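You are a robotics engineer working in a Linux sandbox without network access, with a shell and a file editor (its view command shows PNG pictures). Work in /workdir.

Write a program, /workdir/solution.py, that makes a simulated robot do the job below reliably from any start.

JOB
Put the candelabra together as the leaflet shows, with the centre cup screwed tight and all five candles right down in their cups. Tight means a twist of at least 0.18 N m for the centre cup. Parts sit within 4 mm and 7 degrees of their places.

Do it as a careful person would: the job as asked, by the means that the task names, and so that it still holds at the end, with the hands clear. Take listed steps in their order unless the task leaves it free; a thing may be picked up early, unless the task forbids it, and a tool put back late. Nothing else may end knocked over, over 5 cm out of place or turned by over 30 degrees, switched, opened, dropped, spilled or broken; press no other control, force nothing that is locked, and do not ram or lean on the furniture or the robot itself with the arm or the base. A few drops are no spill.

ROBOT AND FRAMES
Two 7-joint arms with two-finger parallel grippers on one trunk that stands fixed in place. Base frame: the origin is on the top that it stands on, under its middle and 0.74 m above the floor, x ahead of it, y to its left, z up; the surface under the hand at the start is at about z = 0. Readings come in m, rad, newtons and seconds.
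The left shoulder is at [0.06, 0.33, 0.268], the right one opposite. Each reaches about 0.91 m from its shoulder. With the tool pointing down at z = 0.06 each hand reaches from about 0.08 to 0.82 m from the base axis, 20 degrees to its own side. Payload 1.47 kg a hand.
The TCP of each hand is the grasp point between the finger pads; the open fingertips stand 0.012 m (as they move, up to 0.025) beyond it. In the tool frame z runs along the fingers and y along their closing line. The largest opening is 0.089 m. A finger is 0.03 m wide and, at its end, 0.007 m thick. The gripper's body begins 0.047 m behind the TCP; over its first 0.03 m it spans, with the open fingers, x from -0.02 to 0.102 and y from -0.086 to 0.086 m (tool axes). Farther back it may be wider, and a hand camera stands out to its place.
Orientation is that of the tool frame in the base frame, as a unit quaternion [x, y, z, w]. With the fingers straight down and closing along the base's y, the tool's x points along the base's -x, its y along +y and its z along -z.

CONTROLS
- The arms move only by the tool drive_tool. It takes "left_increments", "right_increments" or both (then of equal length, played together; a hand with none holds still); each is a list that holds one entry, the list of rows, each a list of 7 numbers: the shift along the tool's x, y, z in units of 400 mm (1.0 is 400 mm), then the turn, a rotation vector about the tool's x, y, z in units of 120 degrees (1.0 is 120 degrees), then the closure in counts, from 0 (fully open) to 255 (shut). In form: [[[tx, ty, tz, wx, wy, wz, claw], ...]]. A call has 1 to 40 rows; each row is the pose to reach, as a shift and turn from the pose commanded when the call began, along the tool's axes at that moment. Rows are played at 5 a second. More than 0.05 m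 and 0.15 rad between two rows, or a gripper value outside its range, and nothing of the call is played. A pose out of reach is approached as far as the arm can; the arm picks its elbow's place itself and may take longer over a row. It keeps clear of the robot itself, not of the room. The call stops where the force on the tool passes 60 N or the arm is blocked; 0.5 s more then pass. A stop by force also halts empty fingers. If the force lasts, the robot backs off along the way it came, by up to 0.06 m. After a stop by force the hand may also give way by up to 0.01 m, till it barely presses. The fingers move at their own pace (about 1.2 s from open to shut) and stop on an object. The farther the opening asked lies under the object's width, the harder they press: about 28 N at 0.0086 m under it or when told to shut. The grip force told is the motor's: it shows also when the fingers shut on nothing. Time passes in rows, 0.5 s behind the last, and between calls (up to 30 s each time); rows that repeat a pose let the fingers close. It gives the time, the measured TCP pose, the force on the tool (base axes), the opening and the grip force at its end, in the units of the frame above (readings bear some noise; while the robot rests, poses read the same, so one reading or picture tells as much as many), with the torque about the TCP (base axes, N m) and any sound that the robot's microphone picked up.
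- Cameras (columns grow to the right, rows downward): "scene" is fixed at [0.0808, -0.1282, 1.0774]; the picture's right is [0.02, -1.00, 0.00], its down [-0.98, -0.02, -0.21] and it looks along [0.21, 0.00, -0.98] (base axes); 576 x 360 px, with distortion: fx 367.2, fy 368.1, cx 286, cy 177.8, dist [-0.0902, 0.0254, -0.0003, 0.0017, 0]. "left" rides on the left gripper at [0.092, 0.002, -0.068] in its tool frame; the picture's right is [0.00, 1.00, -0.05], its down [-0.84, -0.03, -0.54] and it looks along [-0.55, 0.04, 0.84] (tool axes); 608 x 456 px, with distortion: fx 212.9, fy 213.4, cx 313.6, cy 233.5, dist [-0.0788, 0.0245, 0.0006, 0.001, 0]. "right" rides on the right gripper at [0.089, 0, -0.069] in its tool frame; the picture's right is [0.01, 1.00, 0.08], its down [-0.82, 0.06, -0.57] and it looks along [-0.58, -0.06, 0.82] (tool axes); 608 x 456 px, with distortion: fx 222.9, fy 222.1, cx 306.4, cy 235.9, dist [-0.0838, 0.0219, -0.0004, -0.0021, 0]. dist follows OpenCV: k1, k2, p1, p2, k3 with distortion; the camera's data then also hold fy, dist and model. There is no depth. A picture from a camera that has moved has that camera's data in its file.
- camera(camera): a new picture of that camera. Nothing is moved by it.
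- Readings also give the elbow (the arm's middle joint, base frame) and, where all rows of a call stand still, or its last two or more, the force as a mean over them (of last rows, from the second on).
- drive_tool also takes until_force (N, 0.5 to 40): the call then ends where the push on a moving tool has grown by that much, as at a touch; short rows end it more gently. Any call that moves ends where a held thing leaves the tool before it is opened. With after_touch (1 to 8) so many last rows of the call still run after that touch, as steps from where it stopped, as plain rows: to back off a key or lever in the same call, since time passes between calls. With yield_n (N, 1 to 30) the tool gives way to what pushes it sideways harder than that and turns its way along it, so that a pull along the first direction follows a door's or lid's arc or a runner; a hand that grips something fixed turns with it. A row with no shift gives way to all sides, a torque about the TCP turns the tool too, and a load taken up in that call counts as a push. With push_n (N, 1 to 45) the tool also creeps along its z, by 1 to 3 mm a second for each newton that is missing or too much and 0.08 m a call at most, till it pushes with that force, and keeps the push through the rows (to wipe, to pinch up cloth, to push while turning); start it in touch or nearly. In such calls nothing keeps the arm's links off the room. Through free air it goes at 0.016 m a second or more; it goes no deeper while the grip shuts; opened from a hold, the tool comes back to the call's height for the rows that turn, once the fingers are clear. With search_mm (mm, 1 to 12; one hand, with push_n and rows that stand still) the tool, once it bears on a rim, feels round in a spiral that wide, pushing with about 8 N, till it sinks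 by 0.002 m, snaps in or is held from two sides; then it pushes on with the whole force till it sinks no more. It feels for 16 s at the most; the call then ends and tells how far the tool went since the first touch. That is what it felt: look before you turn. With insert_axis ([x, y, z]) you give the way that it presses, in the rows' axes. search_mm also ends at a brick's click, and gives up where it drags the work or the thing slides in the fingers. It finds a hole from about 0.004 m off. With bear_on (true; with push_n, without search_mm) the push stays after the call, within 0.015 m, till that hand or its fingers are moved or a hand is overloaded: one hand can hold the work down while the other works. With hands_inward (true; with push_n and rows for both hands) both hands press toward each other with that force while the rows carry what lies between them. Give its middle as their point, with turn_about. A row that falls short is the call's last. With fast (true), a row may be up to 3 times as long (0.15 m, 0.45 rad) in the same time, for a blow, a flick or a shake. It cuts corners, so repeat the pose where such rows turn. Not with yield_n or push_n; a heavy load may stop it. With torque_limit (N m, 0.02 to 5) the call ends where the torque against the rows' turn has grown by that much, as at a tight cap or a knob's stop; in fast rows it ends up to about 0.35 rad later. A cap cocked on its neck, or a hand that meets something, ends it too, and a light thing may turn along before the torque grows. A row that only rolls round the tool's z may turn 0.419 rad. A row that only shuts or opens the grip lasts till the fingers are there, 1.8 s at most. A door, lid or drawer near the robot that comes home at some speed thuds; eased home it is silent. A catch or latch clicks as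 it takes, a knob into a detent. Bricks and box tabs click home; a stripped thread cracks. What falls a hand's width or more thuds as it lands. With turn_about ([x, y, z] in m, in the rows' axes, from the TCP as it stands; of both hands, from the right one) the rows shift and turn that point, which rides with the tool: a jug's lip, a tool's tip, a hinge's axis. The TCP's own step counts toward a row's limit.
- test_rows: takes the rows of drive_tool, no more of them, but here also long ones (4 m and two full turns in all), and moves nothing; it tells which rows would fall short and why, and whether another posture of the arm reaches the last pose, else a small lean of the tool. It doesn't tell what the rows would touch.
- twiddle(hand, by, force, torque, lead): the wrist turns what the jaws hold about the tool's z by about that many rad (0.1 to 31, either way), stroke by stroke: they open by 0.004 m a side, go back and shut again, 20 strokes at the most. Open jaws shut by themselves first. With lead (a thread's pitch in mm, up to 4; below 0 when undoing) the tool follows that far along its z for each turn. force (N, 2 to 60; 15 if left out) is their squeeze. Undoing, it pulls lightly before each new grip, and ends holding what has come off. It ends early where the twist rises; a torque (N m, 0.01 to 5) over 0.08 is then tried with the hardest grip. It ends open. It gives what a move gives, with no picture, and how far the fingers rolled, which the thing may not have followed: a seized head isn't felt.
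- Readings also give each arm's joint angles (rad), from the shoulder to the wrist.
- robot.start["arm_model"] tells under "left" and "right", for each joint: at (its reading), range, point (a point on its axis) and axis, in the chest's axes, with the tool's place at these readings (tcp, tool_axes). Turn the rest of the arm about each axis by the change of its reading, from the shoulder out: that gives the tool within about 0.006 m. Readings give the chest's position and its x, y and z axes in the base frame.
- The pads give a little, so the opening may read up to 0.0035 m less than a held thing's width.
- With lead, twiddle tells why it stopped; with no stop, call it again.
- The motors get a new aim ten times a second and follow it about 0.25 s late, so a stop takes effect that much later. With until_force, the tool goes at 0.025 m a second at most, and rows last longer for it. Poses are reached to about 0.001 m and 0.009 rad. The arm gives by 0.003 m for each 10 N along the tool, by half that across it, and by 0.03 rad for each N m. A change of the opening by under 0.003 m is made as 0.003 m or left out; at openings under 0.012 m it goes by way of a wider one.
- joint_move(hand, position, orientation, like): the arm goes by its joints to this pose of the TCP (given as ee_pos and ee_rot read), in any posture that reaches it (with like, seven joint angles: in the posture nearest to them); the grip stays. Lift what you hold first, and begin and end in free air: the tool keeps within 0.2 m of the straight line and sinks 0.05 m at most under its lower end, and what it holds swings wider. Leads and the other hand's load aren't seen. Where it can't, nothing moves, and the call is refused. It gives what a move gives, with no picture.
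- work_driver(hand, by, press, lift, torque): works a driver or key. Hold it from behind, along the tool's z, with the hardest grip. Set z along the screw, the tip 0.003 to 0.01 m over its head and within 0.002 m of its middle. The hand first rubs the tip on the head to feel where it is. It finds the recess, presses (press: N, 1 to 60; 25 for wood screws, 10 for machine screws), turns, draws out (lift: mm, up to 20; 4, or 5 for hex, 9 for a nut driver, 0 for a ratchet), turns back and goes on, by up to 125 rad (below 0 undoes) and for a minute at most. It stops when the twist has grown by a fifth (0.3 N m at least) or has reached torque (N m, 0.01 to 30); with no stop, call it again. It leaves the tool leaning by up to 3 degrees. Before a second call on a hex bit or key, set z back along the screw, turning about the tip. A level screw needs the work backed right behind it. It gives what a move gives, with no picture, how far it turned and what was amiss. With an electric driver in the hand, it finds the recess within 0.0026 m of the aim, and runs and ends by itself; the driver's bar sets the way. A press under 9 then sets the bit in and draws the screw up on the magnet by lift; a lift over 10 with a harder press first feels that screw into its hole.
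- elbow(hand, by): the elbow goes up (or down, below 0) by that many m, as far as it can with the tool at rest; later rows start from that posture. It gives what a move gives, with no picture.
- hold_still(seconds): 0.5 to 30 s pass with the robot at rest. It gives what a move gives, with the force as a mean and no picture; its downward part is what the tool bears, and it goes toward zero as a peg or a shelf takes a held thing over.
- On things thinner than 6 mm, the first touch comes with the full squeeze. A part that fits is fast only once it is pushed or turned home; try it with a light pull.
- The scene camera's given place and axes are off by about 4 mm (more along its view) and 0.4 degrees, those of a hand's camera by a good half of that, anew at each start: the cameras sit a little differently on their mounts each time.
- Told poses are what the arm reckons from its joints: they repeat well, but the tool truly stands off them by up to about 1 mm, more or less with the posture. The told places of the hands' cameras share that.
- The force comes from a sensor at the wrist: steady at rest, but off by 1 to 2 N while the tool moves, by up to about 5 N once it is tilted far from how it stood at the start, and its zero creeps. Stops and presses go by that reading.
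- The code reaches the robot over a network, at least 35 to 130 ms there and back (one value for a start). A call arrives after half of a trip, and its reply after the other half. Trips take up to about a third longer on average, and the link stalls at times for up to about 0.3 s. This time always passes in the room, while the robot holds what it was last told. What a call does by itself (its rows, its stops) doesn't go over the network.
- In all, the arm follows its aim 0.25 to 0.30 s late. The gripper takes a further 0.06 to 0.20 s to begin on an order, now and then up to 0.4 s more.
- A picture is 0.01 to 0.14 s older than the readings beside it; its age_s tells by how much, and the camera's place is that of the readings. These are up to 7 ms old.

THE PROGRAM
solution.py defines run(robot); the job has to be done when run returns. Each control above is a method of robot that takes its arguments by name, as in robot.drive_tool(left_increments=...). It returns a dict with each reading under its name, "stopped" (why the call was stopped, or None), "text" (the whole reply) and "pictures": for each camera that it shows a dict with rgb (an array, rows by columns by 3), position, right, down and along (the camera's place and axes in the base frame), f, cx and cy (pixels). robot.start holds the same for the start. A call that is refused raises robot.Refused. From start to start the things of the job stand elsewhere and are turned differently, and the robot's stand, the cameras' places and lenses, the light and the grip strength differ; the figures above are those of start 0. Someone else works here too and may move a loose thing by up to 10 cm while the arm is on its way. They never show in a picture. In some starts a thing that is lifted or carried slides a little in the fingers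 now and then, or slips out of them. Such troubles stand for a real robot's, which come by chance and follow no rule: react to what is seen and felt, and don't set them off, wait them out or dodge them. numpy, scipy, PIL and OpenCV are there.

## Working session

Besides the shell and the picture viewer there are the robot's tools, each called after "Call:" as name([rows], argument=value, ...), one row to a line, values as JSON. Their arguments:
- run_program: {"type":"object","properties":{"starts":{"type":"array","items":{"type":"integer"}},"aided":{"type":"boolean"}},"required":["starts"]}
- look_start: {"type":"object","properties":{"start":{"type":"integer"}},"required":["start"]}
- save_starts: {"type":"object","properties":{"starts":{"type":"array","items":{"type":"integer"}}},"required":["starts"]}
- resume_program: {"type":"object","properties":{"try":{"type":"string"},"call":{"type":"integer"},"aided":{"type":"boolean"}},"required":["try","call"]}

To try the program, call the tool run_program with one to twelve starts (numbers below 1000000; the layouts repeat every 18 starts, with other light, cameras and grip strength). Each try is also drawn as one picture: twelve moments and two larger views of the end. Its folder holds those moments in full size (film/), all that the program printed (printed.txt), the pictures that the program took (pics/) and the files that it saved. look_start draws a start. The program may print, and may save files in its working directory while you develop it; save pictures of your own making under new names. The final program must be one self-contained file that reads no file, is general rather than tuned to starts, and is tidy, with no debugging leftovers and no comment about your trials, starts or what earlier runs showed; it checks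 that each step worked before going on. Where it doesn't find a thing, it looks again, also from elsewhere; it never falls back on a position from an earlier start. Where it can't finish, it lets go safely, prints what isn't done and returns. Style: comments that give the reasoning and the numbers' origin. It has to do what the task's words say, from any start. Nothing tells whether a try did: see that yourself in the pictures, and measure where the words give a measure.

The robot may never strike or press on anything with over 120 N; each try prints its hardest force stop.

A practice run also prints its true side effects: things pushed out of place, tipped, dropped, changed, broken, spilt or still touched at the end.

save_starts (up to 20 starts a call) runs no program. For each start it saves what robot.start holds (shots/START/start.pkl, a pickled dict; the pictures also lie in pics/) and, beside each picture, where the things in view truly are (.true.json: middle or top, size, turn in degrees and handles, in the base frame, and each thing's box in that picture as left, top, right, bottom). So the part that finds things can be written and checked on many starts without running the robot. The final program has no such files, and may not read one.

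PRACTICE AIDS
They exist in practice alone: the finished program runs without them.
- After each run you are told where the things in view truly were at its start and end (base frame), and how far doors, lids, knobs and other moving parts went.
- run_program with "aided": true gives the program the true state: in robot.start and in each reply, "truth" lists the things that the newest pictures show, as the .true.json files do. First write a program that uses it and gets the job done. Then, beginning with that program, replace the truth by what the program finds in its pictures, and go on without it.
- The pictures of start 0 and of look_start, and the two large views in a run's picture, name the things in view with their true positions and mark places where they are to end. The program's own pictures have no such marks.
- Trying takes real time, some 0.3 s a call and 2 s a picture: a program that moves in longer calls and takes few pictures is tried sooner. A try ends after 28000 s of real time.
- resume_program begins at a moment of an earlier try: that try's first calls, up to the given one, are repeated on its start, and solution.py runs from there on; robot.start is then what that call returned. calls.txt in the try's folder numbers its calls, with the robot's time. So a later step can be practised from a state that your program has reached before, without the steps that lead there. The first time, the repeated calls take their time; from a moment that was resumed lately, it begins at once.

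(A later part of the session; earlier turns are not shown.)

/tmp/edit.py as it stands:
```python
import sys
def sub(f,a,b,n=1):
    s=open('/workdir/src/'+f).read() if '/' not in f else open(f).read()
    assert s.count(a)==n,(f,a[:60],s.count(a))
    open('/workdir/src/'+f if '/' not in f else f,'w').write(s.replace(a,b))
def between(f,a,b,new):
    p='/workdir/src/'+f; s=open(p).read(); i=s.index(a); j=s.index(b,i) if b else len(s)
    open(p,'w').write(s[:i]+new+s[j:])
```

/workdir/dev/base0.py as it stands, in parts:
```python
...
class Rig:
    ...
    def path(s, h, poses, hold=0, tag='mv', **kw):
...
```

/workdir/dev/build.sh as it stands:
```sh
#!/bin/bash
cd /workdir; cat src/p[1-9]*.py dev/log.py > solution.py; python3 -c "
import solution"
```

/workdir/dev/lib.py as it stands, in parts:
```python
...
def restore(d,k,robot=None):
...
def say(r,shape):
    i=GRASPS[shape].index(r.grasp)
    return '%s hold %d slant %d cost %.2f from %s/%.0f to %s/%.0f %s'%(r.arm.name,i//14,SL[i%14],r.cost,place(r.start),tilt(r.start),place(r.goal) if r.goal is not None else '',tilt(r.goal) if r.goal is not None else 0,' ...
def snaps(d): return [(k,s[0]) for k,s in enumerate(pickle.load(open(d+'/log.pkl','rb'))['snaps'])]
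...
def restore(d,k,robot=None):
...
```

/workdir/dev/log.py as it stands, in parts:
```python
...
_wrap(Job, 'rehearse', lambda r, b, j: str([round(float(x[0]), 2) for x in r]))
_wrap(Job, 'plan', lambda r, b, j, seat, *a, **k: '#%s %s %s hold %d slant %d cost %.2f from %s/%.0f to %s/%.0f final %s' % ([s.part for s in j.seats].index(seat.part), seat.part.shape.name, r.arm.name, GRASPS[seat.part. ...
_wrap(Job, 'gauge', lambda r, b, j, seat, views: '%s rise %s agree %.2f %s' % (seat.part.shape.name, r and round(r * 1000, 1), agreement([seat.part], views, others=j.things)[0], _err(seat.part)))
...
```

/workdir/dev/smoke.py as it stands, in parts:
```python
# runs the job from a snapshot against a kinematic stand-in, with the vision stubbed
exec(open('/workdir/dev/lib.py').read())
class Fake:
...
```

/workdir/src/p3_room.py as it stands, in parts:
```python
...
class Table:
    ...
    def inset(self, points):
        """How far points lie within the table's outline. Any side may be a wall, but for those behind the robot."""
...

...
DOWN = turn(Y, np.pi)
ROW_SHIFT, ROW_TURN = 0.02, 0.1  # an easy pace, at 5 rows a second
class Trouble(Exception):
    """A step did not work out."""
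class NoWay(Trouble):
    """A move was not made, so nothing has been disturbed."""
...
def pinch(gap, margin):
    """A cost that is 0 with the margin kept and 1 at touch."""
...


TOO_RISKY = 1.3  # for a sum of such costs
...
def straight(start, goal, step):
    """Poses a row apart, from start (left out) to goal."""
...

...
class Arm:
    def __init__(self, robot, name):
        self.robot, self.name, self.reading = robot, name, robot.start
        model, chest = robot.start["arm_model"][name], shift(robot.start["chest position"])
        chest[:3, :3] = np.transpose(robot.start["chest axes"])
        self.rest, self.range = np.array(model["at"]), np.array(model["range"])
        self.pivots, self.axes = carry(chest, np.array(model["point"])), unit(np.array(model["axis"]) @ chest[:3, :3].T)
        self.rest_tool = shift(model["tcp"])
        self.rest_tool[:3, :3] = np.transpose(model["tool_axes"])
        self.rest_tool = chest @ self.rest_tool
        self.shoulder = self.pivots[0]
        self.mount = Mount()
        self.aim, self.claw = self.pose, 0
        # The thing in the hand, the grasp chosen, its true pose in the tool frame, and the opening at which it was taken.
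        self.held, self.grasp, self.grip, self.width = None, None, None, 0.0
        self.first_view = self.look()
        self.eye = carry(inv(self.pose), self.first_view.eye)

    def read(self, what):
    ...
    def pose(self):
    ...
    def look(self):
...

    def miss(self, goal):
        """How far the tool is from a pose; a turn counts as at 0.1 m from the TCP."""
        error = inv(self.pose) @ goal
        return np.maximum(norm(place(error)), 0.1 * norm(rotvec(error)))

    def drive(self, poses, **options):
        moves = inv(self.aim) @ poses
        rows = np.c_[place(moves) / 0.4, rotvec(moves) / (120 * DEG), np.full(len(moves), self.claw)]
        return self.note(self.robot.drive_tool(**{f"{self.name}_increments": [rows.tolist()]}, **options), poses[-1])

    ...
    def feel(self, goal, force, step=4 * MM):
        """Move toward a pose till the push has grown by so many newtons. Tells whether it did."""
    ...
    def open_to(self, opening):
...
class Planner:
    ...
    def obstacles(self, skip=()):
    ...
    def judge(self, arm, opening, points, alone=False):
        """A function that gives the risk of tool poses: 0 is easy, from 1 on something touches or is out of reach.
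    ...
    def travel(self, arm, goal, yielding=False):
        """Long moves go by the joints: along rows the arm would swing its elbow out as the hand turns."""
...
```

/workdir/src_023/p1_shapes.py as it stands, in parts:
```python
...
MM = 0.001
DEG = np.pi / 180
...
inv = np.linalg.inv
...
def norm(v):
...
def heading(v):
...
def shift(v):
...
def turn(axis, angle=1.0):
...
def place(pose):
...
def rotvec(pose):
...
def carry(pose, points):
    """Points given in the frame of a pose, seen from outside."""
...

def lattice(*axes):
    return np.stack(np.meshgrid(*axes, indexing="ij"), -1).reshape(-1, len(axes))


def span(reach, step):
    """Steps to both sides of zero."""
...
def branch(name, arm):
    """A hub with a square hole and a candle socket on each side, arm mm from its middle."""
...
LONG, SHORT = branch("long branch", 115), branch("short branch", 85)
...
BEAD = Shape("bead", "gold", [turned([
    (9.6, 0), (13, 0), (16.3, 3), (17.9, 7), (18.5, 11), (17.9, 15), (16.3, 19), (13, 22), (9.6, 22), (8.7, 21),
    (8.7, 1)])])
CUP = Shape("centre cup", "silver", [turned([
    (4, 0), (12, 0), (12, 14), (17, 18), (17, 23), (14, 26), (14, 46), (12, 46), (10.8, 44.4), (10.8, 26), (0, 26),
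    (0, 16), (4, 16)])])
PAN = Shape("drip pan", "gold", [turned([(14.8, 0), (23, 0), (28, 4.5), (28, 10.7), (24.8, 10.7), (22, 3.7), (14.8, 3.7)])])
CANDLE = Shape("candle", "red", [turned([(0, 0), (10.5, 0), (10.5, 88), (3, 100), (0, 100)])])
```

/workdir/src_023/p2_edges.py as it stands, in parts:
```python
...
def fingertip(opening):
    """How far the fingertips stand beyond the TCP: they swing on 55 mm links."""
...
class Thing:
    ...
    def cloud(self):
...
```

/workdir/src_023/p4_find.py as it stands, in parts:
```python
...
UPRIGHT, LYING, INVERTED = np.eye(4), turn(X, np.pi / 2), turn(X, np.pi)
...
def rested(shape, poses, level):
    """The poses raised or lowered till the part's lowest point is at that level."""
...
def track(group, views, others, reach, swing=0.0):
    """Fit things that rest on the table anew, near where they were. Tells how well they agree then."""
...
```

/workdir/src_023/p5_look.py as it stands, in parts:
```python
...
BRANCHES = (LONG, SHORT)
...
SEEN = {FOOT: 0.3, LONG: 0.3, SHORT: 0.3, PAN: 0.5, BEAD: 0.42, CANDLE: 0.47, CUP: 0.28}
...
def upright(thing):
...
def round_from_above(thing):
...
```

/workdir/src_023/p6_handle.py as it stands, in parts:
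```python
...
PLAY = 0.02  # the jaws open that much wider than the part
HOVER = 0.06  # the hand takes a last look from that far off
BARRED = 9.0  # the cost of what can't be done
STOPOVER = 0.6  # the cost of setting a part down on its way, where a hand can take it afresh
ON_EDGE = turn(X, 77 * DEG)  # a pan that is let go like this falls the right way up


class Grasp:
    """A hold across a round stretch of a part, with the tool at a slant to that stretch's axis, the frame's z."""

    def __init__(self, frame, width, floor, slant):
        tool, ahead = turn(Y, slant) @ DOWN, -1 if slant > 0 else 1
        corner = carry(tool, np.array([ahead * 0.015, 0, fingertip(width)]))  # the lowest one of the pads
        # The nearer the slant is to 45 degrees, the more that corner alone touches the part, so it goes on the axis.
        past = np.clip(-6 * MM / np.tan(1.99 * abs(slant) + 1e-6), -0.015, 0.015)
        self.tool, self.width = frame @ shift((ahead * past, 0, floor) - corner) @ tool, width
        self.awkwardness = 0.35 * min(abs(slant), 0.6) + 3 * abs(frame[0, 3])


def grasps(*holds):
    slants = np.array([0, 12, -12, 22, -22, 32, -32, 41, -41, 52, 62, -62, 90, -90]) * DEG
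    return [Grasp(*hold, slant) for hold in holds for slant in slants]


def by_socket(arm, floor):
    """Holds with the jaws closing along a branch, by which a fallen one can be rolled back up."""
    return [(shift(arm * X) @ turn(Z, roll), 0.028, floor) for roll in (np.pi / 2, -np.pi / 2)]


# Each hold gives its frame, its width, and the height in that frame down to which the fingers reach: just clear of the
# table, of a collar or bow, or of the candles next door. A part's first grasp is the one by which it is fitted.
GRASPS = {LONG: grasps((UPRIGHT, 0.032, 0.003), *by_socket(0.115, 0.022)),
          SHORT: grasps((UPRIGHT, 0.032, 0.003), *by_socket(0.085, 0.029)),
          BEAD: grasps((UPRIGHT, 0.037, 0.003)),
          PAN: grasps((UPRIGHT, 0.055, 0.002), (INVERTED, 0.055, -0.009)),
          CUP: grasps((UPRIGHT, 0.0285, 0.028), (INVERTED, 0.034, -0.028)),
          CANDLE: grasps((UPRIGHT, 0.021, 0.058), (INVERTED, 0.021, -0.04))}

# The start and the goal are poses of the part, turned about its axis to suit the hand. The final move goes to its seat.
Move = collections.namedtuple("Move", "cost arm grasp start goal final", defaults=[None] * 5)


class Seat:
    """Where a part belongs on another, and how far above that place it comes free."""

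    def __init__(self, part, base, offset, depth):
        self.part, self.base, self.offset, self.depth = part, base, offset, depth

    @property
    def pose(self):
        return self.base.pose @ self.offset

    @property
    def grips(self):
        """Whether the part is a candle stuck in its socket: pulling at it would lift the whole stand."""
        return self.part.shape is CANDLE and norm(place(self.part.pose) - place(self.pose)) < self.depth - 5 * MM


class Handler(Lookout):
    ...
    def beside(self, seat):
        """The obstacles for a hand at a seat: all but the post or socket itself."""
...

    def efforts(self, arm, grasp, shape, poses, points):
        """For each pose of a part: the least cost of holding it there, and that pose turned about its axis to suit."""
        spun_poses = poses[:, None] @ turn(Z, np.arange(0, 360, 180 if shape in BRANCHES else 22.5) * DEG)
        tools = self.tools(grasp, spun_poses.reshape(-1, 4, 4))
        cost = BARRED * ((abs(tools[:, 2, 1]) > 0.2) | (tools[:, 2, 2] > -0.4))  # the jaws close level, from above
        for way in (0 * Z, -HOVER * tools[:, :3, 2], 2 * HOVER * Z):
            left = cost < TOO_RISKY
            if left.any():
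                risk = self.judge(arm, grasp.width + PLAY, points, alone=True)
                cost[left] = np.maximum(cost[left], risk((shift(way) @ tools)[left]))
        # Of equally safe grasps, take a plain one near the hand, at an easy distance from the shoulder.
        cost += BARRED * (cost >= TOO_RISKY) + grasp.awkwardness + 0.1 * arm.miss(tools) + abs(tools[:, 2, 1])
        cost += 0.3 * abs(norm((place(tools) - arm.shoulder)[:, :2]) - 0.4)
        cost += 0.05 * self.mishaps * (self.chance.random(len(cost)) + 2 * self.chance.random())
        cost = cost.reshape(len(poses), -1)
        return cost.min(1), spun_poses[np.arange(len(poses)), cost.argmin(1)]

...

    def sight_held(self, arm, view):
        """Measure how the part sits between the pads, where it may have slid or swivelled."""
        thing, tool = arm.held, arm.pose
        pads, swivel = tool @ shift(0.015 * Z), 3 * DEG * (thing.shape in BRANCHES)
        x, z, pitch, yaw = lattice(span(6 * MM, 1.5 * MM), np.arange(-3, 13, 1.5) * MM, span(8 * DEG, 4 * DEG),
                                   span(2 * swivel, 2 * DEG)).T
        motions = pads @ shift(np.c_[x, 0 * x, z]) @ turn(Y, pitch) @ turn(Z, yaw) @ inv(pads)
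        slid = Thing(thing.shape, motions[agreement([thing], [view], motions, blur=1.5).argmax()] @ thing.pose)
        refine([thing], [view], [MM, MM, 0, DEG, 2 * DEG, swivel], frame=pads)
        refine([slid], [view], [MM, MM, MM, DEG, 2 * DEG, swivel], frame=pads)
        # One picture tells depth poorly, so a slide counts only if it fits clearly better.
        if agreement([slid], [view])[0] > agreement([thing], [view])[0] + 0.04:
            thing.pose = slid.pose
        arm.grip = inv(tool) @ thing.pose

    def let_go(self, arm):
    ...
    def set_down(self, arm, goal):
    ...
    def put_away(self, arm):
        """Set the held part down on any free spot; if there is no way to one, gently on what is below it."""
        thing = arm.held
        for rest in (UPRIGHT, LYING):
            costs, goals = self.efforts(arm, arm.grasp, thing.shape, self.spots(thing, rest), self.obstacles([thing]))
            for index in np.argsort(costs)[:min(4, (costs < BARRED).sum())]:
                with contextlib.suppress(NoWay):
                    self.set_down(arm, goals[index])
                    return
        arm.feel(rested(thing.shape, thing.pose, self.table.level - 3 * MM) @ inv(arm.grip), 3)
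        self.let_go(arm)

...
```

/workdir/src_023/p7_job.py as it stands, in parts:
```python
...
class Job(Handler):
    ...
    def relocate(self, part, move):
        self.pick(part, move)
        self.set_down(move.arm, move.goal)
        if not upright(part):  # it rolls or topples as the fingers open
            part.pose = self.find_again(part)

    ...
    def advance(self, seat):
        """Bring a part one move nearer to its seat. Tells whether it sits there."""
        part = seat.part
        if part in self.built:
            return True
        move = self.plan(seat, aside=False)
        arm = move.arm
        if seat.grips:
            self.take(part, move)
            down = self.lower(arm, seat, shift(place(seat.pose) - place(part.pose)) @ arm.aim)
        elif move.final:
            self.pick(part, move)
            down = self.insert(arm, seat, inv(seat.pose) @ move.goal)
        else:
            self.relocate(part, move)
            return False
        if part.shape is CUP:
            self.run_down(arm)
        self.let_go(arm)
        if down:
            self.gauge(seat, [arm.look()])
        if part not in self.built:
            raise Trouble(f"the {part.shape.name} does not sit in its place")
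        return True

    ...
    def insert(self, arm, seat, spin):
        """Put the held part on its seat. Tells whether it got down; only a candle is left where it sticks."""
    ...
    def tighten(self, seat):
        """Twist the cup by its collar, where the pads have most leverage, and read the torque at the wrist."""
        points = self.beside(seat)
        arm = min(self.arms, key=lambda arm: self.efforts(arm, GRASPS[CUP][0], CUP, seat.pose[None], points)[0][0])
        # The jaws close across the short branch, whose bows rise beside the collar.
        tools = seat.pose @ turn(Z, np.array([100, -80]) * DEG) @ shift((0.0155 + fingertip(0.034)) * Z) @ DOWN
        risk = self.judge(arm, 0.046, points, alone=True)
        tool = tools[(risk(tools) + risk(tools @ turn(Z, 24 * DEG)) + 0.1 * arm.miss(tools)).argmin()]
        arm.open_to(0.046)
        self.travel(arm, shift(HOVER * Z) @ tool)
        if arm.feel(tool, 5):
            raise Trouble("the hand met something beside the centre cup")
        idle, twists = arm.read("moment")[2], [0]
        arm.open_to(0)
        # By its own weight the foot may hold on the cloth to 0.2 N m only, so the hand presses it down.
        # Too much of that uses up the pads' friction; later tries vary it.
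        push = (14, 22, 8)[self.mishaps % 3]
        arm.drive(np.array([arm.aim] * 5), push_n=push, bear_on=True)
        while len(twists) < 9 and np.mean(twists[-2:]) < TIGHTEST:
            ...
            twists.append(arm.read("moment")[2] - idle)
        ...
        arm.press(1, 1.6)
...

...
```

View /workdir/view/a.png

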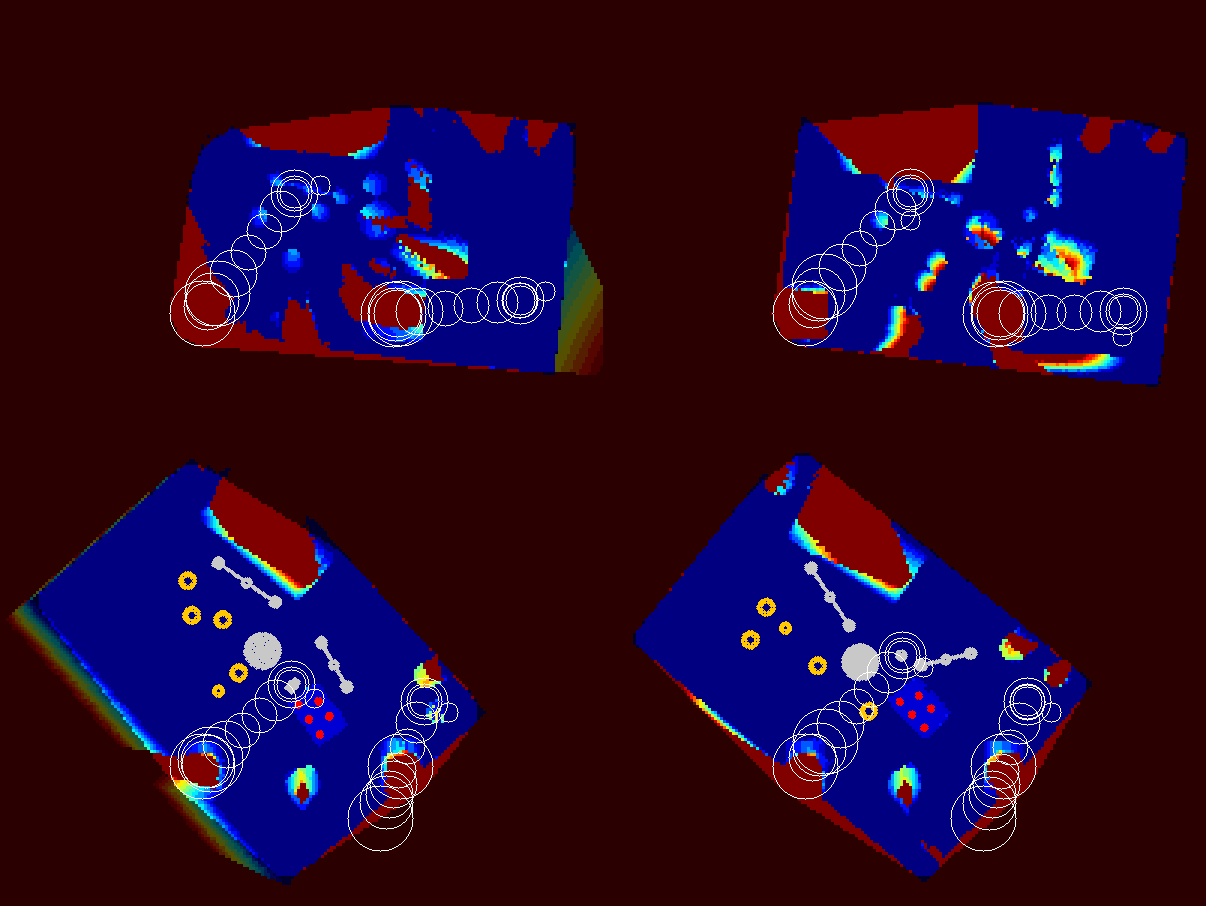

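```bash
cd /workdir && diff -rq src src_023; grep -n "bases" src/p3_room.py; grep -n "mishaps\|chance" src/p6_handle.py src/p7_job.py
```

```text
Files src/p3_room.py and src_023/p3_room.py differ
16:        self.bases = (np.array(shoulders) + spun(0.11 * X, Z, 8)).reshape(-1, 3)
30:        self.edges = ConvexHull(np.vstack([self.cells[bare.ravel()], self.bases])[:, :2]).equations
src/p6_handle.py:70:        # After each mishap more chance enters the choice, so that another grasp gets its turn.
src/p6_handle.py:71:        self.mishaps, self.chance = 0, np.random.default_rng(0)
src/p6_handle.py:97:        cost += 0.05 * self.mishaps * (self.chance.random(len(cost)) + 2 * self.chance.random())
src/p7_job.py:56:        self.mishaps, trouble = 0, None
src/p7_job.py:65:                self.mishaps, trouble = self.mishaps + 1, mishap
src/p7_job.py:231:        push = (14, 22, 8)[self.mishaps % 3]
```

```bash
cd /workdir && cat > /tmp/e.py <<'E'
import sys; sys.path.insert(0,'dev')
from edit import *
sub('p1_shapes.py','''def lattice(*axes):''','''def apart(a, b):
    """How far two poses differ; a turn counts as at 0.1 m from their origin."""
    error = inv(a) @ b
    return np.maximum(norm(place(error)), 0.1 * norm(rotvec(error)))


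def lattice(*axes):''')
between('p3_room.py','    def miss(self, goal):','    def drive(','''    def miss(self, goal):
        return apart(self.pose, goal)

''')
sub('p3_room.py','''        self.first_view = self.look()
''','''        self.tried = []  # tool poses that it has gone for in the present step
        self.first_view = self.look()
''')
f='p6_handle.py'
between(f,'class Grasp:','class Seat:','''class Grasp:
    """A hold across a round stretch of a part, with the tool at a slant to that stretch's axis, the frame's z."""

    def __init__(self, frame, width, floor, slant, sides):
        tool, ahead = turn(Y, slant) @ DOWN, -1 if slant > 0 else 1
        corner = carry(tool, np.array([ahead * 0.015, 0, fingertip(width)]))  # the lowest one of the pads
        # The nearer the slant is to 45 degrees, the more that corner alone touches the part, so it goes on the axis.
        past = np.clip(-6 * MM / np.tan(1.99 * abs(slant) + 1e-6), -0.015, 0.015)
        self.tool, self.width = frame @ shift((ahead * past, 0, floor) - corner) @ tool, width
        self.awkwardness = 0.35 * min(abs(slant), 0.6)
        self.spins = turn(Z, np.arange(sides) * 2 * np.pi / sides)  # the part offers this hold from so many sides


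def grasps(*holds, sides=16):
    slants = np.array([0, 12, -12, 22, -22, 32, -32, 41, -41, 52, 62, -62, 90, -90]) * DEG
    return [Grasp(*hold, slant, sides) for hold in holds for slant in slants]


# Each hold gives its frame, its width, and the height in that frame down to which the fingers reach: just clear of the
# table, of a collar or bow, or of the candles next door. A part's first grasp is the one by which it is fitted.
BY_HUB = grasps((UPRIGHT, 0.032, 0.003), sides=2)
GRASPS = {LONG: BY_HUB,
          SHORT: BY_HUB,
          BEAD: grasps((UPRIGHT, 0.037, 0.003)),
          PAN: grasps((UPRIGHT, 0.055, 0.002), (INVERTED, 0.055, -0.009)),
          CUP: grasps((UPRIGHT, 0.0285, 0.028), (INVERTED, 0.034, -0.028)),
          CANDLE: grasps((UPRIGHT, 0.021, 0.058), (INVERTED, 0.021, -0.04))}
# With the jaws closing along a branch, a fallen one can be rolled back up.
BY_SOCKET = {shape: grasps(*((shift(x * X) @ turn(Z, roll * DEG), 0.028, floor) for x in (-arm, arm) for roll in (-90, 90)), sides=1)
             for shape, arm, floor in ((LONG, 0.115, 0.022), (SHORT, 0.085, 0.029))}

# The start and the goal are poses of the part, turned about its axis to suit the hand.
# It is either fitted to its seat, or carried or dragged to a spot on the table.
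Move = collections.namedtuple("Move", "cost arm grasp start goal kind", defaults=[None] * 5)


''')
sub(f,'''        # After each mishap more chance enters the choice, so that another grasp gets its turn.
        self.mishaps, self.chance = 0, np.random.default_rng(0)
''','''        self.mishaps = 0  # in the present step
''')
between(f,'    def efforts(','    def sight_held(','''    def efforts(self, arm, grasp, poses, points):
        """For each pose of a part: the least cost of holding it there, and that pose turned about its axis to suit."""
        spun_poses = poses[:, None] @ grasp.spins
        tools = self.tools(grasp, spun_poses.reshape(-1, 4, 4))
        cost = BARRED * ((abs(tools[:, 2, 1]) > 0.2) | (tools[:, 2, 2] > -0.4))  # the jaws close level, from above
        for way in (0 * Z, -HOVER * tools[:, :3, 2], 2 * HOVER * Z):
            left = cost < TOO_RISKY
            if left.any():
                risk = self.judge(arm, grasp.width + PLAY, points, alone=True)
                cost[left] = np.maximum(cost[left], risk((shift(way) @ tools)[left]))
        # Of equally safe grasps, take a plain one near the hand, at an easy distance from the shoulder.
        cost += BARRED * (cost >= TOO_RISKY) + grasp.awkwardness + 0.1 * arm.miss(tools) + abs(tools[:, 2, 1])
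        cost += 0.3 * abs(norm((place(tools) - arm.shoulder)[:, :2]) - 0.4)
        cost += sum(0.4 * pinch(apart(tool, tools), 0.06) for tool in arm.tried)  # so that another gets its turn
        cost = cost.reshape(len(poses), -1)
        return cost.min(1), spun_poses[np.arange(len(poses)), cost.argmin(1)]

    def least_efforts(self, thing, poses, onward):
        """For each pose of a thing, the least cost of taking it there and going on with that hand and grasp."""
        points, least = self.obstacles([thing]), np.full(len(poses), BARRED)
        for arm, grasp in itertools.product(self.arms, GRASPS[thing.shape]):
            if onward(arm, grasp) < BARRED:
                least = np.minimum(least, self.efforts(arm, grasp, poses, points)[0] + onward(arm, grasp))
        return least

    def takings(self, thing, choice=GRASPS):
        """The ways to take a thing from where it is, the cheapest first."""
        points, moves = self.obstacles([thing]), []
        for arm, grasp in itertools.product(self.arms, choice[thing.shape]):
            (cost,), (start,) = self.efforts(arm, grasp, thing.pose[None], points)
            moves.append(Move(cost, arm, grasp, start))
        return sorted(moves, key=lambda move: move.cost)

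    def room(self, thing, poses):
        """How far a thing would be from all else at these poses, seen from above."""
        outlines = carry(poses, thing.shape.cloud[::7])[..., :2]
        return cKDTree(self.obstacles([thing])[:, :2]).query(outlines, distance_upper_bound=0.1)[0].min(1)

    def spots(self, thing, rest):
        """Poses at which a part could be set down: away from the branches, close by, and best where both hands reach."""
        shape = thing.shape
        yaws = np.arange(0, 360, 45) if rest is not UPRIGHT else np.arange(0, 180, 22.5 if shape in BRANCHES else 180)
        points = lattice(np.arange(0.1, 0.7, 0.04), span(0.68, 0.04), [0])
        points = points[(self.table.inset(points) > 0.12) & (norm((points - self.foot.middle)[:, :2]) > 0.19)]
        poses = shift(points)[:, None] @ rested(shape, turn(Z, yaws * DEG) @ rest @ shift(-shape.middle), self.table.level)
        poses, points = poses.reshape(-1, 4, 4), points.repeat(len(yaws), 0)
        room = self.room(thing, poses) - 0.025 * (rest is not UPRIGHT)  # what lies needs more, to roll or topple
        cost = norm(points - 0.3 * X) + 0.3 * norm((points - thing.middle)[:, :2]) - 2 * room.clip(0, 0.06) + (room < 0.025)
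        return poses[np.argsort(cost)[:np.clip((room > 0.025).sum(), 1, 16 * len(yaws))]]

    def plan(self, seat, aside):
        """The next move of a part toward its seat; with aside, one that leaves it on the table.

        The goals come in stages: 0 is the seat, 1 upright on the table, 2 on its side there.
        """
        part, shape = seat.part, seat.part.shape

        @cache
        def goals(stage):
            """Their poses, the obstacles there, and the cost that remains after each."""
            if stage == 0:
                return seat.pose[None], self.beside(seat), 0
            poses = self.spots(part, UPRIGHT if stage == 1 else ON_EDGE if shape is PAN else LYING)
            remains = self.least_efforts(part, poses, lambda arm, grasp: delivery(stage - 1, arm, grasp)[0])
            return poses, self.obstacles([part]), remains + STOPOVER

        @cache
        def delivery(stage, arm, grasp):
            """The cost to the end and the best goal, once the part is held that way."""
            if stage == 0 and grasp is not GRASPS[shape][0]:
                return BARRED, None
            poses, points, remains = goals(stage)
            costs, poses = self.efforts(arm, grasp, poses, points)
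            return (costs + remains).min(), poses[(costs + remains).argmin()]

        best = Move(BARRED)
        for stage, move in itertools.product(range(aside, 3), self.takings(part)):
            if move.cost + stage * (STOPOVER + 0.4) < best.cost:  # a stopover's two further grasps cost 0.4 at least
                onward, goal = delivery(stage, move.arm, move.grasp)
                if move.cost + onward < best.cost:
                    best = move._replace(cost=move.cost + onward, goal=goal, kind="carry" if stage else "fit")
        # A standing branch is dragged only if further looks have shown no more room round its hub.
        if not best.arm and shape in BRANCHES and (self.mishaps > 1 or not upright(part)):
            best = self.plan_drag(part)
        if not best.arm:
            raise NoWay(f"neither hand gets at the {shape.name}")
        return best

    def plan_drag(self, branch):
        """A move that stands a branch up by a socket and draws it to where its hub can be had."""
        shape, points, steps = branch.shape, self.obstacles([branch]), lattice(span(0.06, 0.03), span(0.06, 0.03), [0])
        goals = rested(shape, shift(branch.middle + steps) @ turn(Z, heading(branch.pose[:3, 0])), self.table.level)
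        remains = (self.least_efforts(branch, goals, lambda arm, grasp: 0).clip(None, 2) + 5 * norm(steps)
                   + 3 * pinch(self.room(branch, goals), 0.015))
        best = Move(BARRED)
        for move in self.takings(branch, BY_SOCKET):
            if move.cost + remains.min() < best.cost:
                costs = self.efforts(move.arm, move.grasp, goals, points)[0] + remains
                way = straight(branch.pose, goals[costs.argmin()], ROW_SHIFT)
                cost = costs.min() + self.efforts(move.arm, move.grasp, DRAGGED @ way, points)[0].max(initial=move.cost)
                if cost < best.cost:
                    best = move._replace(cost=cost, goal=way[-1], kind="drag")
        return best

    def take(self, thing, move):
        """Shut the fingers on a thing, after a last look at it."""
        arm, grasp, shape, thing.pose = move.arm, move.grasp, thing.shape, move.start
        arm.tried.append(self.tools(grasp, move.start))
        arm.open_to(grasp.width + PLAY)
        for _ in range(3):
            self.travel(arm, self.tools(grasp, thing.pose) @ shift(-HOVER * Z))
            before, swing = thing.pose, 0 if round_from_above(thing) else 0.01 / shape.radius
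            if track([thing], [arm.look()], self.things, 0.015, swing) < SEEN[shape]:
                thing.pose = before
                raise Trouble(f"the {shape.name} is not where it was")
            if norm(carry(before, shape.cloud) - thing.cloud).max() < 6 * MM:
                break
        tool = self.tools(grasp, thing.pose)
        if arm.feel(tool, 5) and arm.miss(tool) < 0.015:  # a fingertip on a neighbour's rim may get past with less play
            arm.move(arm.aim @ shift(-4 * MM * Z))
            arm.open_to(grasp.width + PLAY / 3)
            arm.feel(tool, 5, step=1.5 * MM)
        if arm.miss(tool) > 3 * MM:
            raise Trouble(f"the {arm.name} hand met something on its way to the {shape.name}")
        arm.open_to(0)
        # The pads give, so the opening may read up to 3.5 mm under the part's width.
        if not -5 * MM < arm.opening - grasp.width < 3 * MM:
            raise Trouble(f"the {shape.name} is not between the fingers as it should be")
        arm.held, arm.grasp, arm.grip, arm.width = thing, grasp, inv(arm.pose) @ thing.pose, arm.opening
        arm.grip[1, 3] -= carry(arm.grip @ grasp.tool, 0.02 * Z)[1]  # the jaws centre it

    def pick(self, thing, move):
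        self.take(thing, move)
        move.arm.move(shift(HOVER * Z) @ move.arm.aim)
        move.arm.tried.append(self.tools(move.grasp, move.goal))

    def drag(self, branch, move):
        arm = move.arm
        self.take(branch, move)
        tool, arm.held = move.goal @ inv(arm.grip), None  # after a mishap it is to be let go, not carried off
        arm.move(DRAGGED @ arm.aim)
        arm.feel(DRAGGED @ tool, 12)
        arm.feel(inv(DRAGGED) @ arm.aim, 3, step=1.5 * MM)
        self.let_go(arm)
        branch.pose = move.goal

''')
sub(f,'self.efforts(arm, arm.grasp, thing.shape, self.spots','self.efforts(arm, arm.grasp, self.spots')
sub(f,'''falls the right way up
''','''falls the right way up
# Lifted by a socket, a branch would pry the jaws open. Raised no more than this, its far end stays on the table.
DRAGGED = shift(0.012 * Z)
''')
f='p7_job.py'
sub(f,'GRASPS[CUP][0], CUP, seat.pose','GRASPS[CUP][0], seat.pose')
sub(f,'''        self.mishaps, trouble = 0, None
''','''        self.mishaps, trouble = 0, None
        for arm in self.arms:
            arm.tried = []
''')
sub(f,'''        self.pick(part, move)
        self.set_down(move.arm, move.goal)
        if not upright(part):  # it rolls or topples as the fingers open
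''','''        if move.kind == "drag":
            self.drag(part, move)
        else:
            self.pick(part, move)
            self.set_down(move.arm, move.goal)
        if move.kind == "drag" or not upright(part):  # it may trail behind, or roll or topple as the fingers open
''')
sub(f,'elif move.final:','elif move.kind == "fit":')
sub('dev/log.py',"GRASPS[seat.part.shape].index(r.grasp) // 14","(GRASPS[seat.part.shape] + BY_SOCKET.get(seat.part.shape, [])).index(r.grasp) // 14")
sub('dev/log.py',"GRASPS[seat.part.shape].index(r.grasp) % 14","(GRASPS[seat.part.shape] + BY_SOCKET.get(seat.part.shape, [])).index(r.grasp) % 14")
sub('dev/log.py',"final %s'","%s'"); sub('dev/log.py',"r.final","r.kind")
sub('dev/lib.py',"GRASPS[shape].index(r.grasp)","(GRASPS[shape]+BY_SOCKET.get(shape,[])).index(r.grasp)"); sub('dev/lib.py',"'final' if r.final else ''","r.kind or ''")
E
python3 /tmp/e.py; cat > /tmp/a.py <<'E'
exec(open('dev/lib.py').read())
for d in ['runs/023_start3','runs/021_start0','runs/023_start16','runs/023_start14']:
    k=[k for k,t in snaps(d) if t=='advance'][0]
    if '16' in d: k=8
    job,seat=restore(d,k)
    for job.mishaps in (0,2):
        t=time.time()
        try: print(d,k,seat.part.shape.name,say(job.plan(seat,False),seat.part.shape),time.time()-t)
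        except NoWay as e: print(d,e,time.time()-t)
    t=time.time(); m=job.plan_drag(seat.part); print('  drag',m.arm and say(m,LONG),time.time()-t)
    p=seat.part; base=p.pose
    for r in (77.5,-101.5):
        p.pose=rested(LONG,base@turn(X,r*DEG),job.table.level); t=time.time()
        try: print('  toppled',say(job.plan(seat,False),LONG),time.time()-t)
        except NoWay as e: print(d,e,time.time()-t)
E
python3 /tmp/a.py
```

```text
runs/023_start3 6 long branch left hold 0 slant -12 cost 2.11 from [ 0.46 -0.06 -0.  ]/0 to [ 0.42  0.   -0.  ]/0 carry 0.9491186141967773
runs/023_start3 6 long branch left hold 0 slant -12 cost 2.11 from [ 0.46 -0.06 -0.  ]/0 to [ 0.42  0.   -0.  ]/0 carry 0.9997298717498779
  drag left hold 1 slant 0 cost 0.36 from [ 0.46 -0.06 -0.  ]/0 to [ 0.43 -0.06 -0.  ]/0 drag 3.418207883834839
runs/023_start3 neither hand gets at the long branch 2.4770495891571045
runs/023_start3 neither hand gets at the long branch 3.416180372238159
runs/021_start0 1 long branch right hold 0 slant 62 cost 2.65 from [ 0.54 -0.09 -0.  ]/0 to [ 0.5  -0.04 -0.  ]/0 carry 1.2641222476959229
runs/021_start0 1 long branch right hold 0 slant 62 cost 2.65 from [ 0.54 -0.09 -0.  ]/0 to [ 0.5  -0.04 -0.  ]/0 carry 1.2238335609436035
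  drag right hold 2 slant 0 cost 0.51 from [ 0.54 -0.09 -0.  ]/0 to [ 0.48 -0.09 -0.  ]/0 drag 3.1976161003112793
runs/021_start0 neither hand gets at the long branch 2.255661964416504
runs/021_start0 neither hand gets at the long branch 2.7005207538604736
runs/023_start16 8 long branch left hold 0 slant 0 cost 1.24 from [ 0.39 -0.08 -0.01]/0 to [ 0.34 -0.15  0.09]/0 fit 0.4459047317504883
runs/023_start16 8 long branch left hold 0 slant 0 cost 1.24 from [ 0.39 -0.08 -0.01]/0 to [ 0.34 -0.15  0.09]/0 fit 0.4191012382507324
  drag left hold 2 slant 0 cost 0.76 from [ 0.39 -0.08 -0.01]/0 to [ 0.39 -0.05 -0.01]/0 drag 3.562626600265503
  toppled right hold 3 slant -12 cost 2.12 from [ 0.39 -0.08  0.01]/78 to [ 0.34 -0.05 -0.01]/0 drag 3.440619468688965
runs/023_start16 neither hand gets at the long branch 2.9312689304351807Traceback (most recent call last):
  File "/tmp/a.py", line 3, in <module>
    k=[k for k,t in snaps(d) if t=='advance'][0]
      ~~~~~~~~~~~~~~~~~~~~~~~~~~~~~~~~~~~~~~~^^^
IndexError: list index out of range
```

```bash
cd /workdir && cat > /tmp/a.py <<'E'
exec(open('dev/lib.py').read())
for d in ['runs/023_start3','runs/023_start16']:
    k=[k for k,t in snaps(d) if t=='advance'][0]
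    if '16' in d: k=8
    job,seat=restore(d,k); self=job
    branch=p=seat.part; base=p.pose
    for r in (77.5,-101.5):
        p.pose=rested(LONG,base@turn(X,r*DEG),job.table.level); print(d,r,heading(p.pose[:3,0])/DEG)
        shape, points, steps = branch.shape, self.obstacles([branch]), lattice(span(0.06, 0.03), span(0.06, 0.03), [0])
        goals = rested(shape, shift(branch.middle + steps) @ turn(Z, heading(branch.pose[:3, 0])), self.table.level)
        remains = (self.least_efforts(branch, goals, lambda arm, grasp: 0).clip(None, 2) + 5 * norm(steps)+ 3 * pinch(self.room(branch, goals), 0.015))
        print(remains)
        for move in self.takings(branch, BY_SOCKET):
            if move.cost>9: break
            costs = self.efforts(move.arm, move.grasp, goals, points)[0] + remains
            way = straight(branch.pose, goals[costs.argmin()], ROW_SHIFT)
            print('  ',say(move,LONG)[:35],costs.min().round(2),self.efforts(move.arm, move.grasp, DRAGGED @ way, points)[0][::3])
E
python3 /tmp/a.py
```

```text
runs/023_start3 77.5 78.03384318327852
[3.46 2.25 0.38 0.61 0.46 1.6  1.32 0.77 0.8  0.87 3.82 3.67 2.18 2.16 2.31 5.19 5.07 5.01 5.07 4.94 5.28 5.19 5.16 5.19 5.28]
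   left hold 1 slant -90 cost 0.76 fro 18.67 [ 0.66  0.31  0.77 18.29 18.29]
   right hold 1 slant -90 cost 1.31 fr 18.69 [ 1.41  1.4  10.75 18.3  18.31]
runs/023_start3 -101.5 78.03384318327852
[3.26 4.24 3.57 4.29 3.59 3.19 2.39 0.84 0.94 0.39 1.4  0.46 0.11 0.26 0.4  2.34 2.21 2.15 2.21 2.34 5.19 4.78 4.74 4.78 4.86]
   left hold 1 slant 90 cost 0.30 from 18.41 [ 0.29  0.28 10.96 24.82 27.43 18.3 ]
   left hold 2 slant -62 cost 0.30 fro 314.28 [ 0.36  0.46  1.21  1.56 11.18 20.74]
   left hold 2 slant -90 cost 0.30 fro 18.41 [  0.29   1.29  12.97  24.79 149.72  18.29]
   right hold 4 slant -62 cost 0.36 fr 301.42 [ 0.36  0.36  0.54 11.76 16.66 19.01]
   right hold 3 slant 90 cost 0.36 fro 18.48 [ 0.36  0.44 15.37 19.63 15.46 18.36]
   right hold 4 slant -41 cost 0.47 fr 17.06 [ 0.36  0.35  0.35  0.35 10.67 14.61]
   right hold 3 slant 62 cost 0.57 fro 15.21 [ 0.36  0.35  0.35  0.63 16.69 19.61]
   left hold 3 slant 90 cost 0.59 from 18.37 [ 0.29  0.59 15.7  19.68 18.7  18.26]
   left hold 2 slant -41 cost 0.67 fro 14.97 [ 0.4   0.28  0.29  0.28  0.28 11.38]
   right hold 4 slant -90 cost 0.74 fr 18.48 [  1.27  12.32  15.39  19.63 136.12  18.36]
   left hold 1 slant 62 cost 0.92 from 25.52 [ 0.36  0.45  1.21  1.55 11.25 20.76]
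   left hold 4 slant -90 cost 0.97 fro 18.37 [  1.19  12.2   15.26  19.25 140.72  18.26]
   left hold 4 slant -62 cost 1.46 fro 302.76 [ 1.21  0.99  0.43 11.64 16.53 19.35]
   right hold 1 slant 90 cost 1.51 fro 18.41 [ 1.05  0.38 11.15 17.6  18.02 18.3 ]
   right hold 2 slant -90 cost 1.51 fr 18.41 [  1.05   1.37  12.99  17.31 138.33  18.3 ]
runs/023_start16 77.5 8.148682293499663
[5.33 5.23 5.13 3.74 0.68 5.31 5.16 5.03 1.87 0.57 4.63 4.07 3.99 1.21 2.3  3.52 3.42 3.63 3.   2.91 4.72 4.6  4.42 3.97 3.13]
   left hold 4 slant 62 cost 1.19 from 1.62 [0.35 1.25 1.42 0.93 0.83]
   left hold 3 slant -62 cost 1.19 fro 299.31 [ 0.36  1.26  1.43  0.93 11.05]
   right hold 3 slant -12 cost 1.22 fr 0.9 [0.32 0.2  0.56 0.44 0.25]
   right hold 3 slant -62 cost 1.22 fr 297.89 [0.39 1.3  1.42 0.97 1.54]
   right hold 4 slant 62 cost 1.22 fro 1.15 [0.39 1.3  1.42 0.97 0.58]
   right hold 4 slant 52 cost 1.39 fro 1.15 [0.45 0.75 1.42 0.94 0.46]
   right hold 3 slant -22 cost 1.56 fr 0.99 [0.62 0.26 0.71 0.5  0.31]
runs/023_start16 -101.5 8.148682293499663
[5.33 5.11 1.48 0.37 3.32 5.14 4.95 1.12 0.25 3.28 4.6  4.17 0.44 2.8  3.04 3.57 3.28 2.81 3.4  4.6  4.7  4.46 3.32 3.48 4.4 ]
   right hold 2 slant -62 cost 0.57 fr 299.15 [ 0.5   0.43  1.05 10.94 12.19 13.24]
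   right hold 2 slant -90 cost 0.65 fr 18.57 [  0.86  10.86  10.78  11.37 132.68  18.32]
   right hold 1 slant 90 cost 0.65 fro 18.57 [ 0.86 10.86 10.78 11.35 12.31 18.32]
   right hold 1 slant 62 cost 0.80 fro 12.4 [ 0.31  0.41  1.02 11.01 10.91 11.47]
   right hold 2 slant -41 cost 0.82 fr 11.39 [ 0.67  0.55  0.39  0.82 10.9  11.05]
   left hold 2 slant -90 cost 0.86 fro 18.49 [  0.38   0.24   0.27   1.33 131.63  18.24]
   left hold 1 slant 90 cost 0.86 from 18.5 [ 0.42  0.62  0.84 10.93 17.61 18.25]
```

```bash
cd /workdir && cat > /tmp/e.py <<'E'
import sys; sys.path.insert(0,'dev')
from edit import *
f='p6_handle.py'
sub(f,'''        best = Move(BARRED)
        for move in self.takings(branch, BY_SOCKET):''','''        # It tips over at about 40 degrees, so from 25 it rocks down onto its feet.
        roll = np.arcsin(branch.pose[2, 1].clip(-1, 1)).clip(-25 * DEG, 25 * DEG)
        goals, best = rested(shape, goals @ turn(X, roll), self.table.level), Move(BARRED)
        for move in self.takings(branch, BY_SOCKET):''')
E
python3 /tmp/e.py; cat > /tmp/a.py <<'E'
exec(open('dev/lib.py').read())
for d in ['runs/023_start3','runs/021_start0','runs/023_start16','runs/023_start15','runs/023_start2','runs/023_start6','runs/023_start12']:
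    k=[k for k,t in snaps(d) if t=='advance'][0]
    job,seat=restore(d,k)
    for seat in (job.seats[0],job.seats[2]):
      p=seat.part; base=p.pose
      for r in (77.5,-101.5):
        p.pose=rested(p.shape,base@turn(X,r*DEG),job.table.level); t=time.time()
        try: print(d[-7:],r,p.shape.name,say(job.plan(seat,False),p.shape),round(time.time()-t))
        except NoWay as e: print(d[-7:],r,e,time.time()-t)
      p.pose=base
E
python3 /tmp/a.py
```

```text
_start3 77.5 neither hand gets at the long branch 2.469326972961426
_start3 -101.5 long branch left hold 2 slant -41 cost 1.32 from [ 0.46 -0.06  0.02]/101 to [0.41 0.   0.01]/25 drag 3
_start3 77.5 short branch right hold 1 slant -12 cost 0.50 from [ 0.51 -0.5   0.01]/78 to [ 0.51 -0.52  0.01]/25 drag 3
_start3 -101.5 short branch right hold 2 slant -62 cost 1.55 from [ 0.51 -0.5   0.02]/102 to [ 0.51 -0.48  0.01]/25 drag 2
_start0 77.5 neither hand gets at the long branch 2.2017910480499268
_start0 -101.5 neither hand gets at the long branch 2.7989883422851562
_start0 77.5 short branch right hold 3 slant -32 cost 0.58 from [ 0.6  -0.44  0.02]/78 to [ 0.6  -0.41  0.01]/25 drag 2
_start0 -101.5 short branch right hold 4 slant -62 cost 0.75 from [ 0.6  -0.44  0.02]/102 to [ 0.59 -0.43  0.01]/25 drag 1
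start16 77.5 neither hand gets at the long branch 2.4992575645446777
start16 -101.5 long branch left hold 2 slant -41 cost 2.10 from [0.44 0.07 0.01]/101 to [ 0.42  0.01 -0.  ]/25 drag 3
start16 77.5 neither hand gets at the short branch 1.7836649417877197
start16 -101.5 neither hand gets at the short branch 2.3891468048095703
start15 77.5 neither hand gets at the long branch 2.4813437461853027
start15 -101.5 long branch right hold 2 slant -41 cost 1.03 from [0.59 0.23 0.01]/102 to [ 0.54  0.24 -0.  ]/25 drag 3
start15 77.5 short branch left hold 4 slant 52 cost 0.77 from [ 0.33 -0.19  0.01]/78 to [ 0.35 -0.18 -0.  ]/25 drag 5
start15 -101.5 short branch left hold 3 slant 90 cost 2.33 from [ 0.33 -0.19  0.01]/102 to [ 0.28 -0.22 -0.  ]/25 drag 3
_start2 77.5 neither hand gets at the long branch 2.1081666946411133
_start2 -101.5 long branch left hold 2 slant -62 cost 1.28 from [0.69 0.24 0.02]/102 to [0.62 0.29 0.  ]/25 drag 3
_start2 77.5 short branch right hold 4 slant 90 cost 0.60 from [ 0.44 -0.06  0.01]/78 to [ 0.46 -0.07  0.  ]/25 drag 5
_start2 -101.5 short branch right hold 4 slant -62 cost 0.79 from [ 0.44 -0.06  0.02]/102 to [ 0.42 -0.08  0.  ]/25 drag 4
_start6 77.5 neither hand gets at the long branch 2.1630754470825195
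_start6 -101.5 long branch right hold 2 slant -41 cost 1.52 from [0.67 0.14 0.01]/101 to [ 0.63  0.21 -0.  ]/25 drag 3
_start6 77.5 short branch left hold 4 slant 52 cost 0.95 from [ 0.36 -0.26  0.01]/78 to [ 0.38 -0.25 -0.  ]/25 drag 4
_start6 -101.5 short branch left hold 3 slant 90 cost 1.22 from [ 0.36 -0.26  0.01]/102 to [ 0.28 -0.23 -0.  ]/25 drag 2
start12 77.5 long branch left hold 1 slant -62 cost 0.93 from [0.63 0.25 0.01]/78 to [0.64 0.26 0.  ]/25 drag 3
start12 -101.5 long branch left hold 2 slant -62 cost 1.01 from [0.63 0.25 0.02]/102 to [0.58 0.27 0.  ]/25 drag 4
start12 77.5 short branch left hold 2 slant 90 cost 0.87 from [ 0.42 -0.14  0.01]/78 to [ 0.47 -0.13  0.  ]/25 drag 4
start12 -101.5 short branch left hold 1 slant 90 cost 5.05 from [ 0.42 -0.14  0.02]/102 to [ 0.34 -0.08  0.  ]/25 drag 3
```

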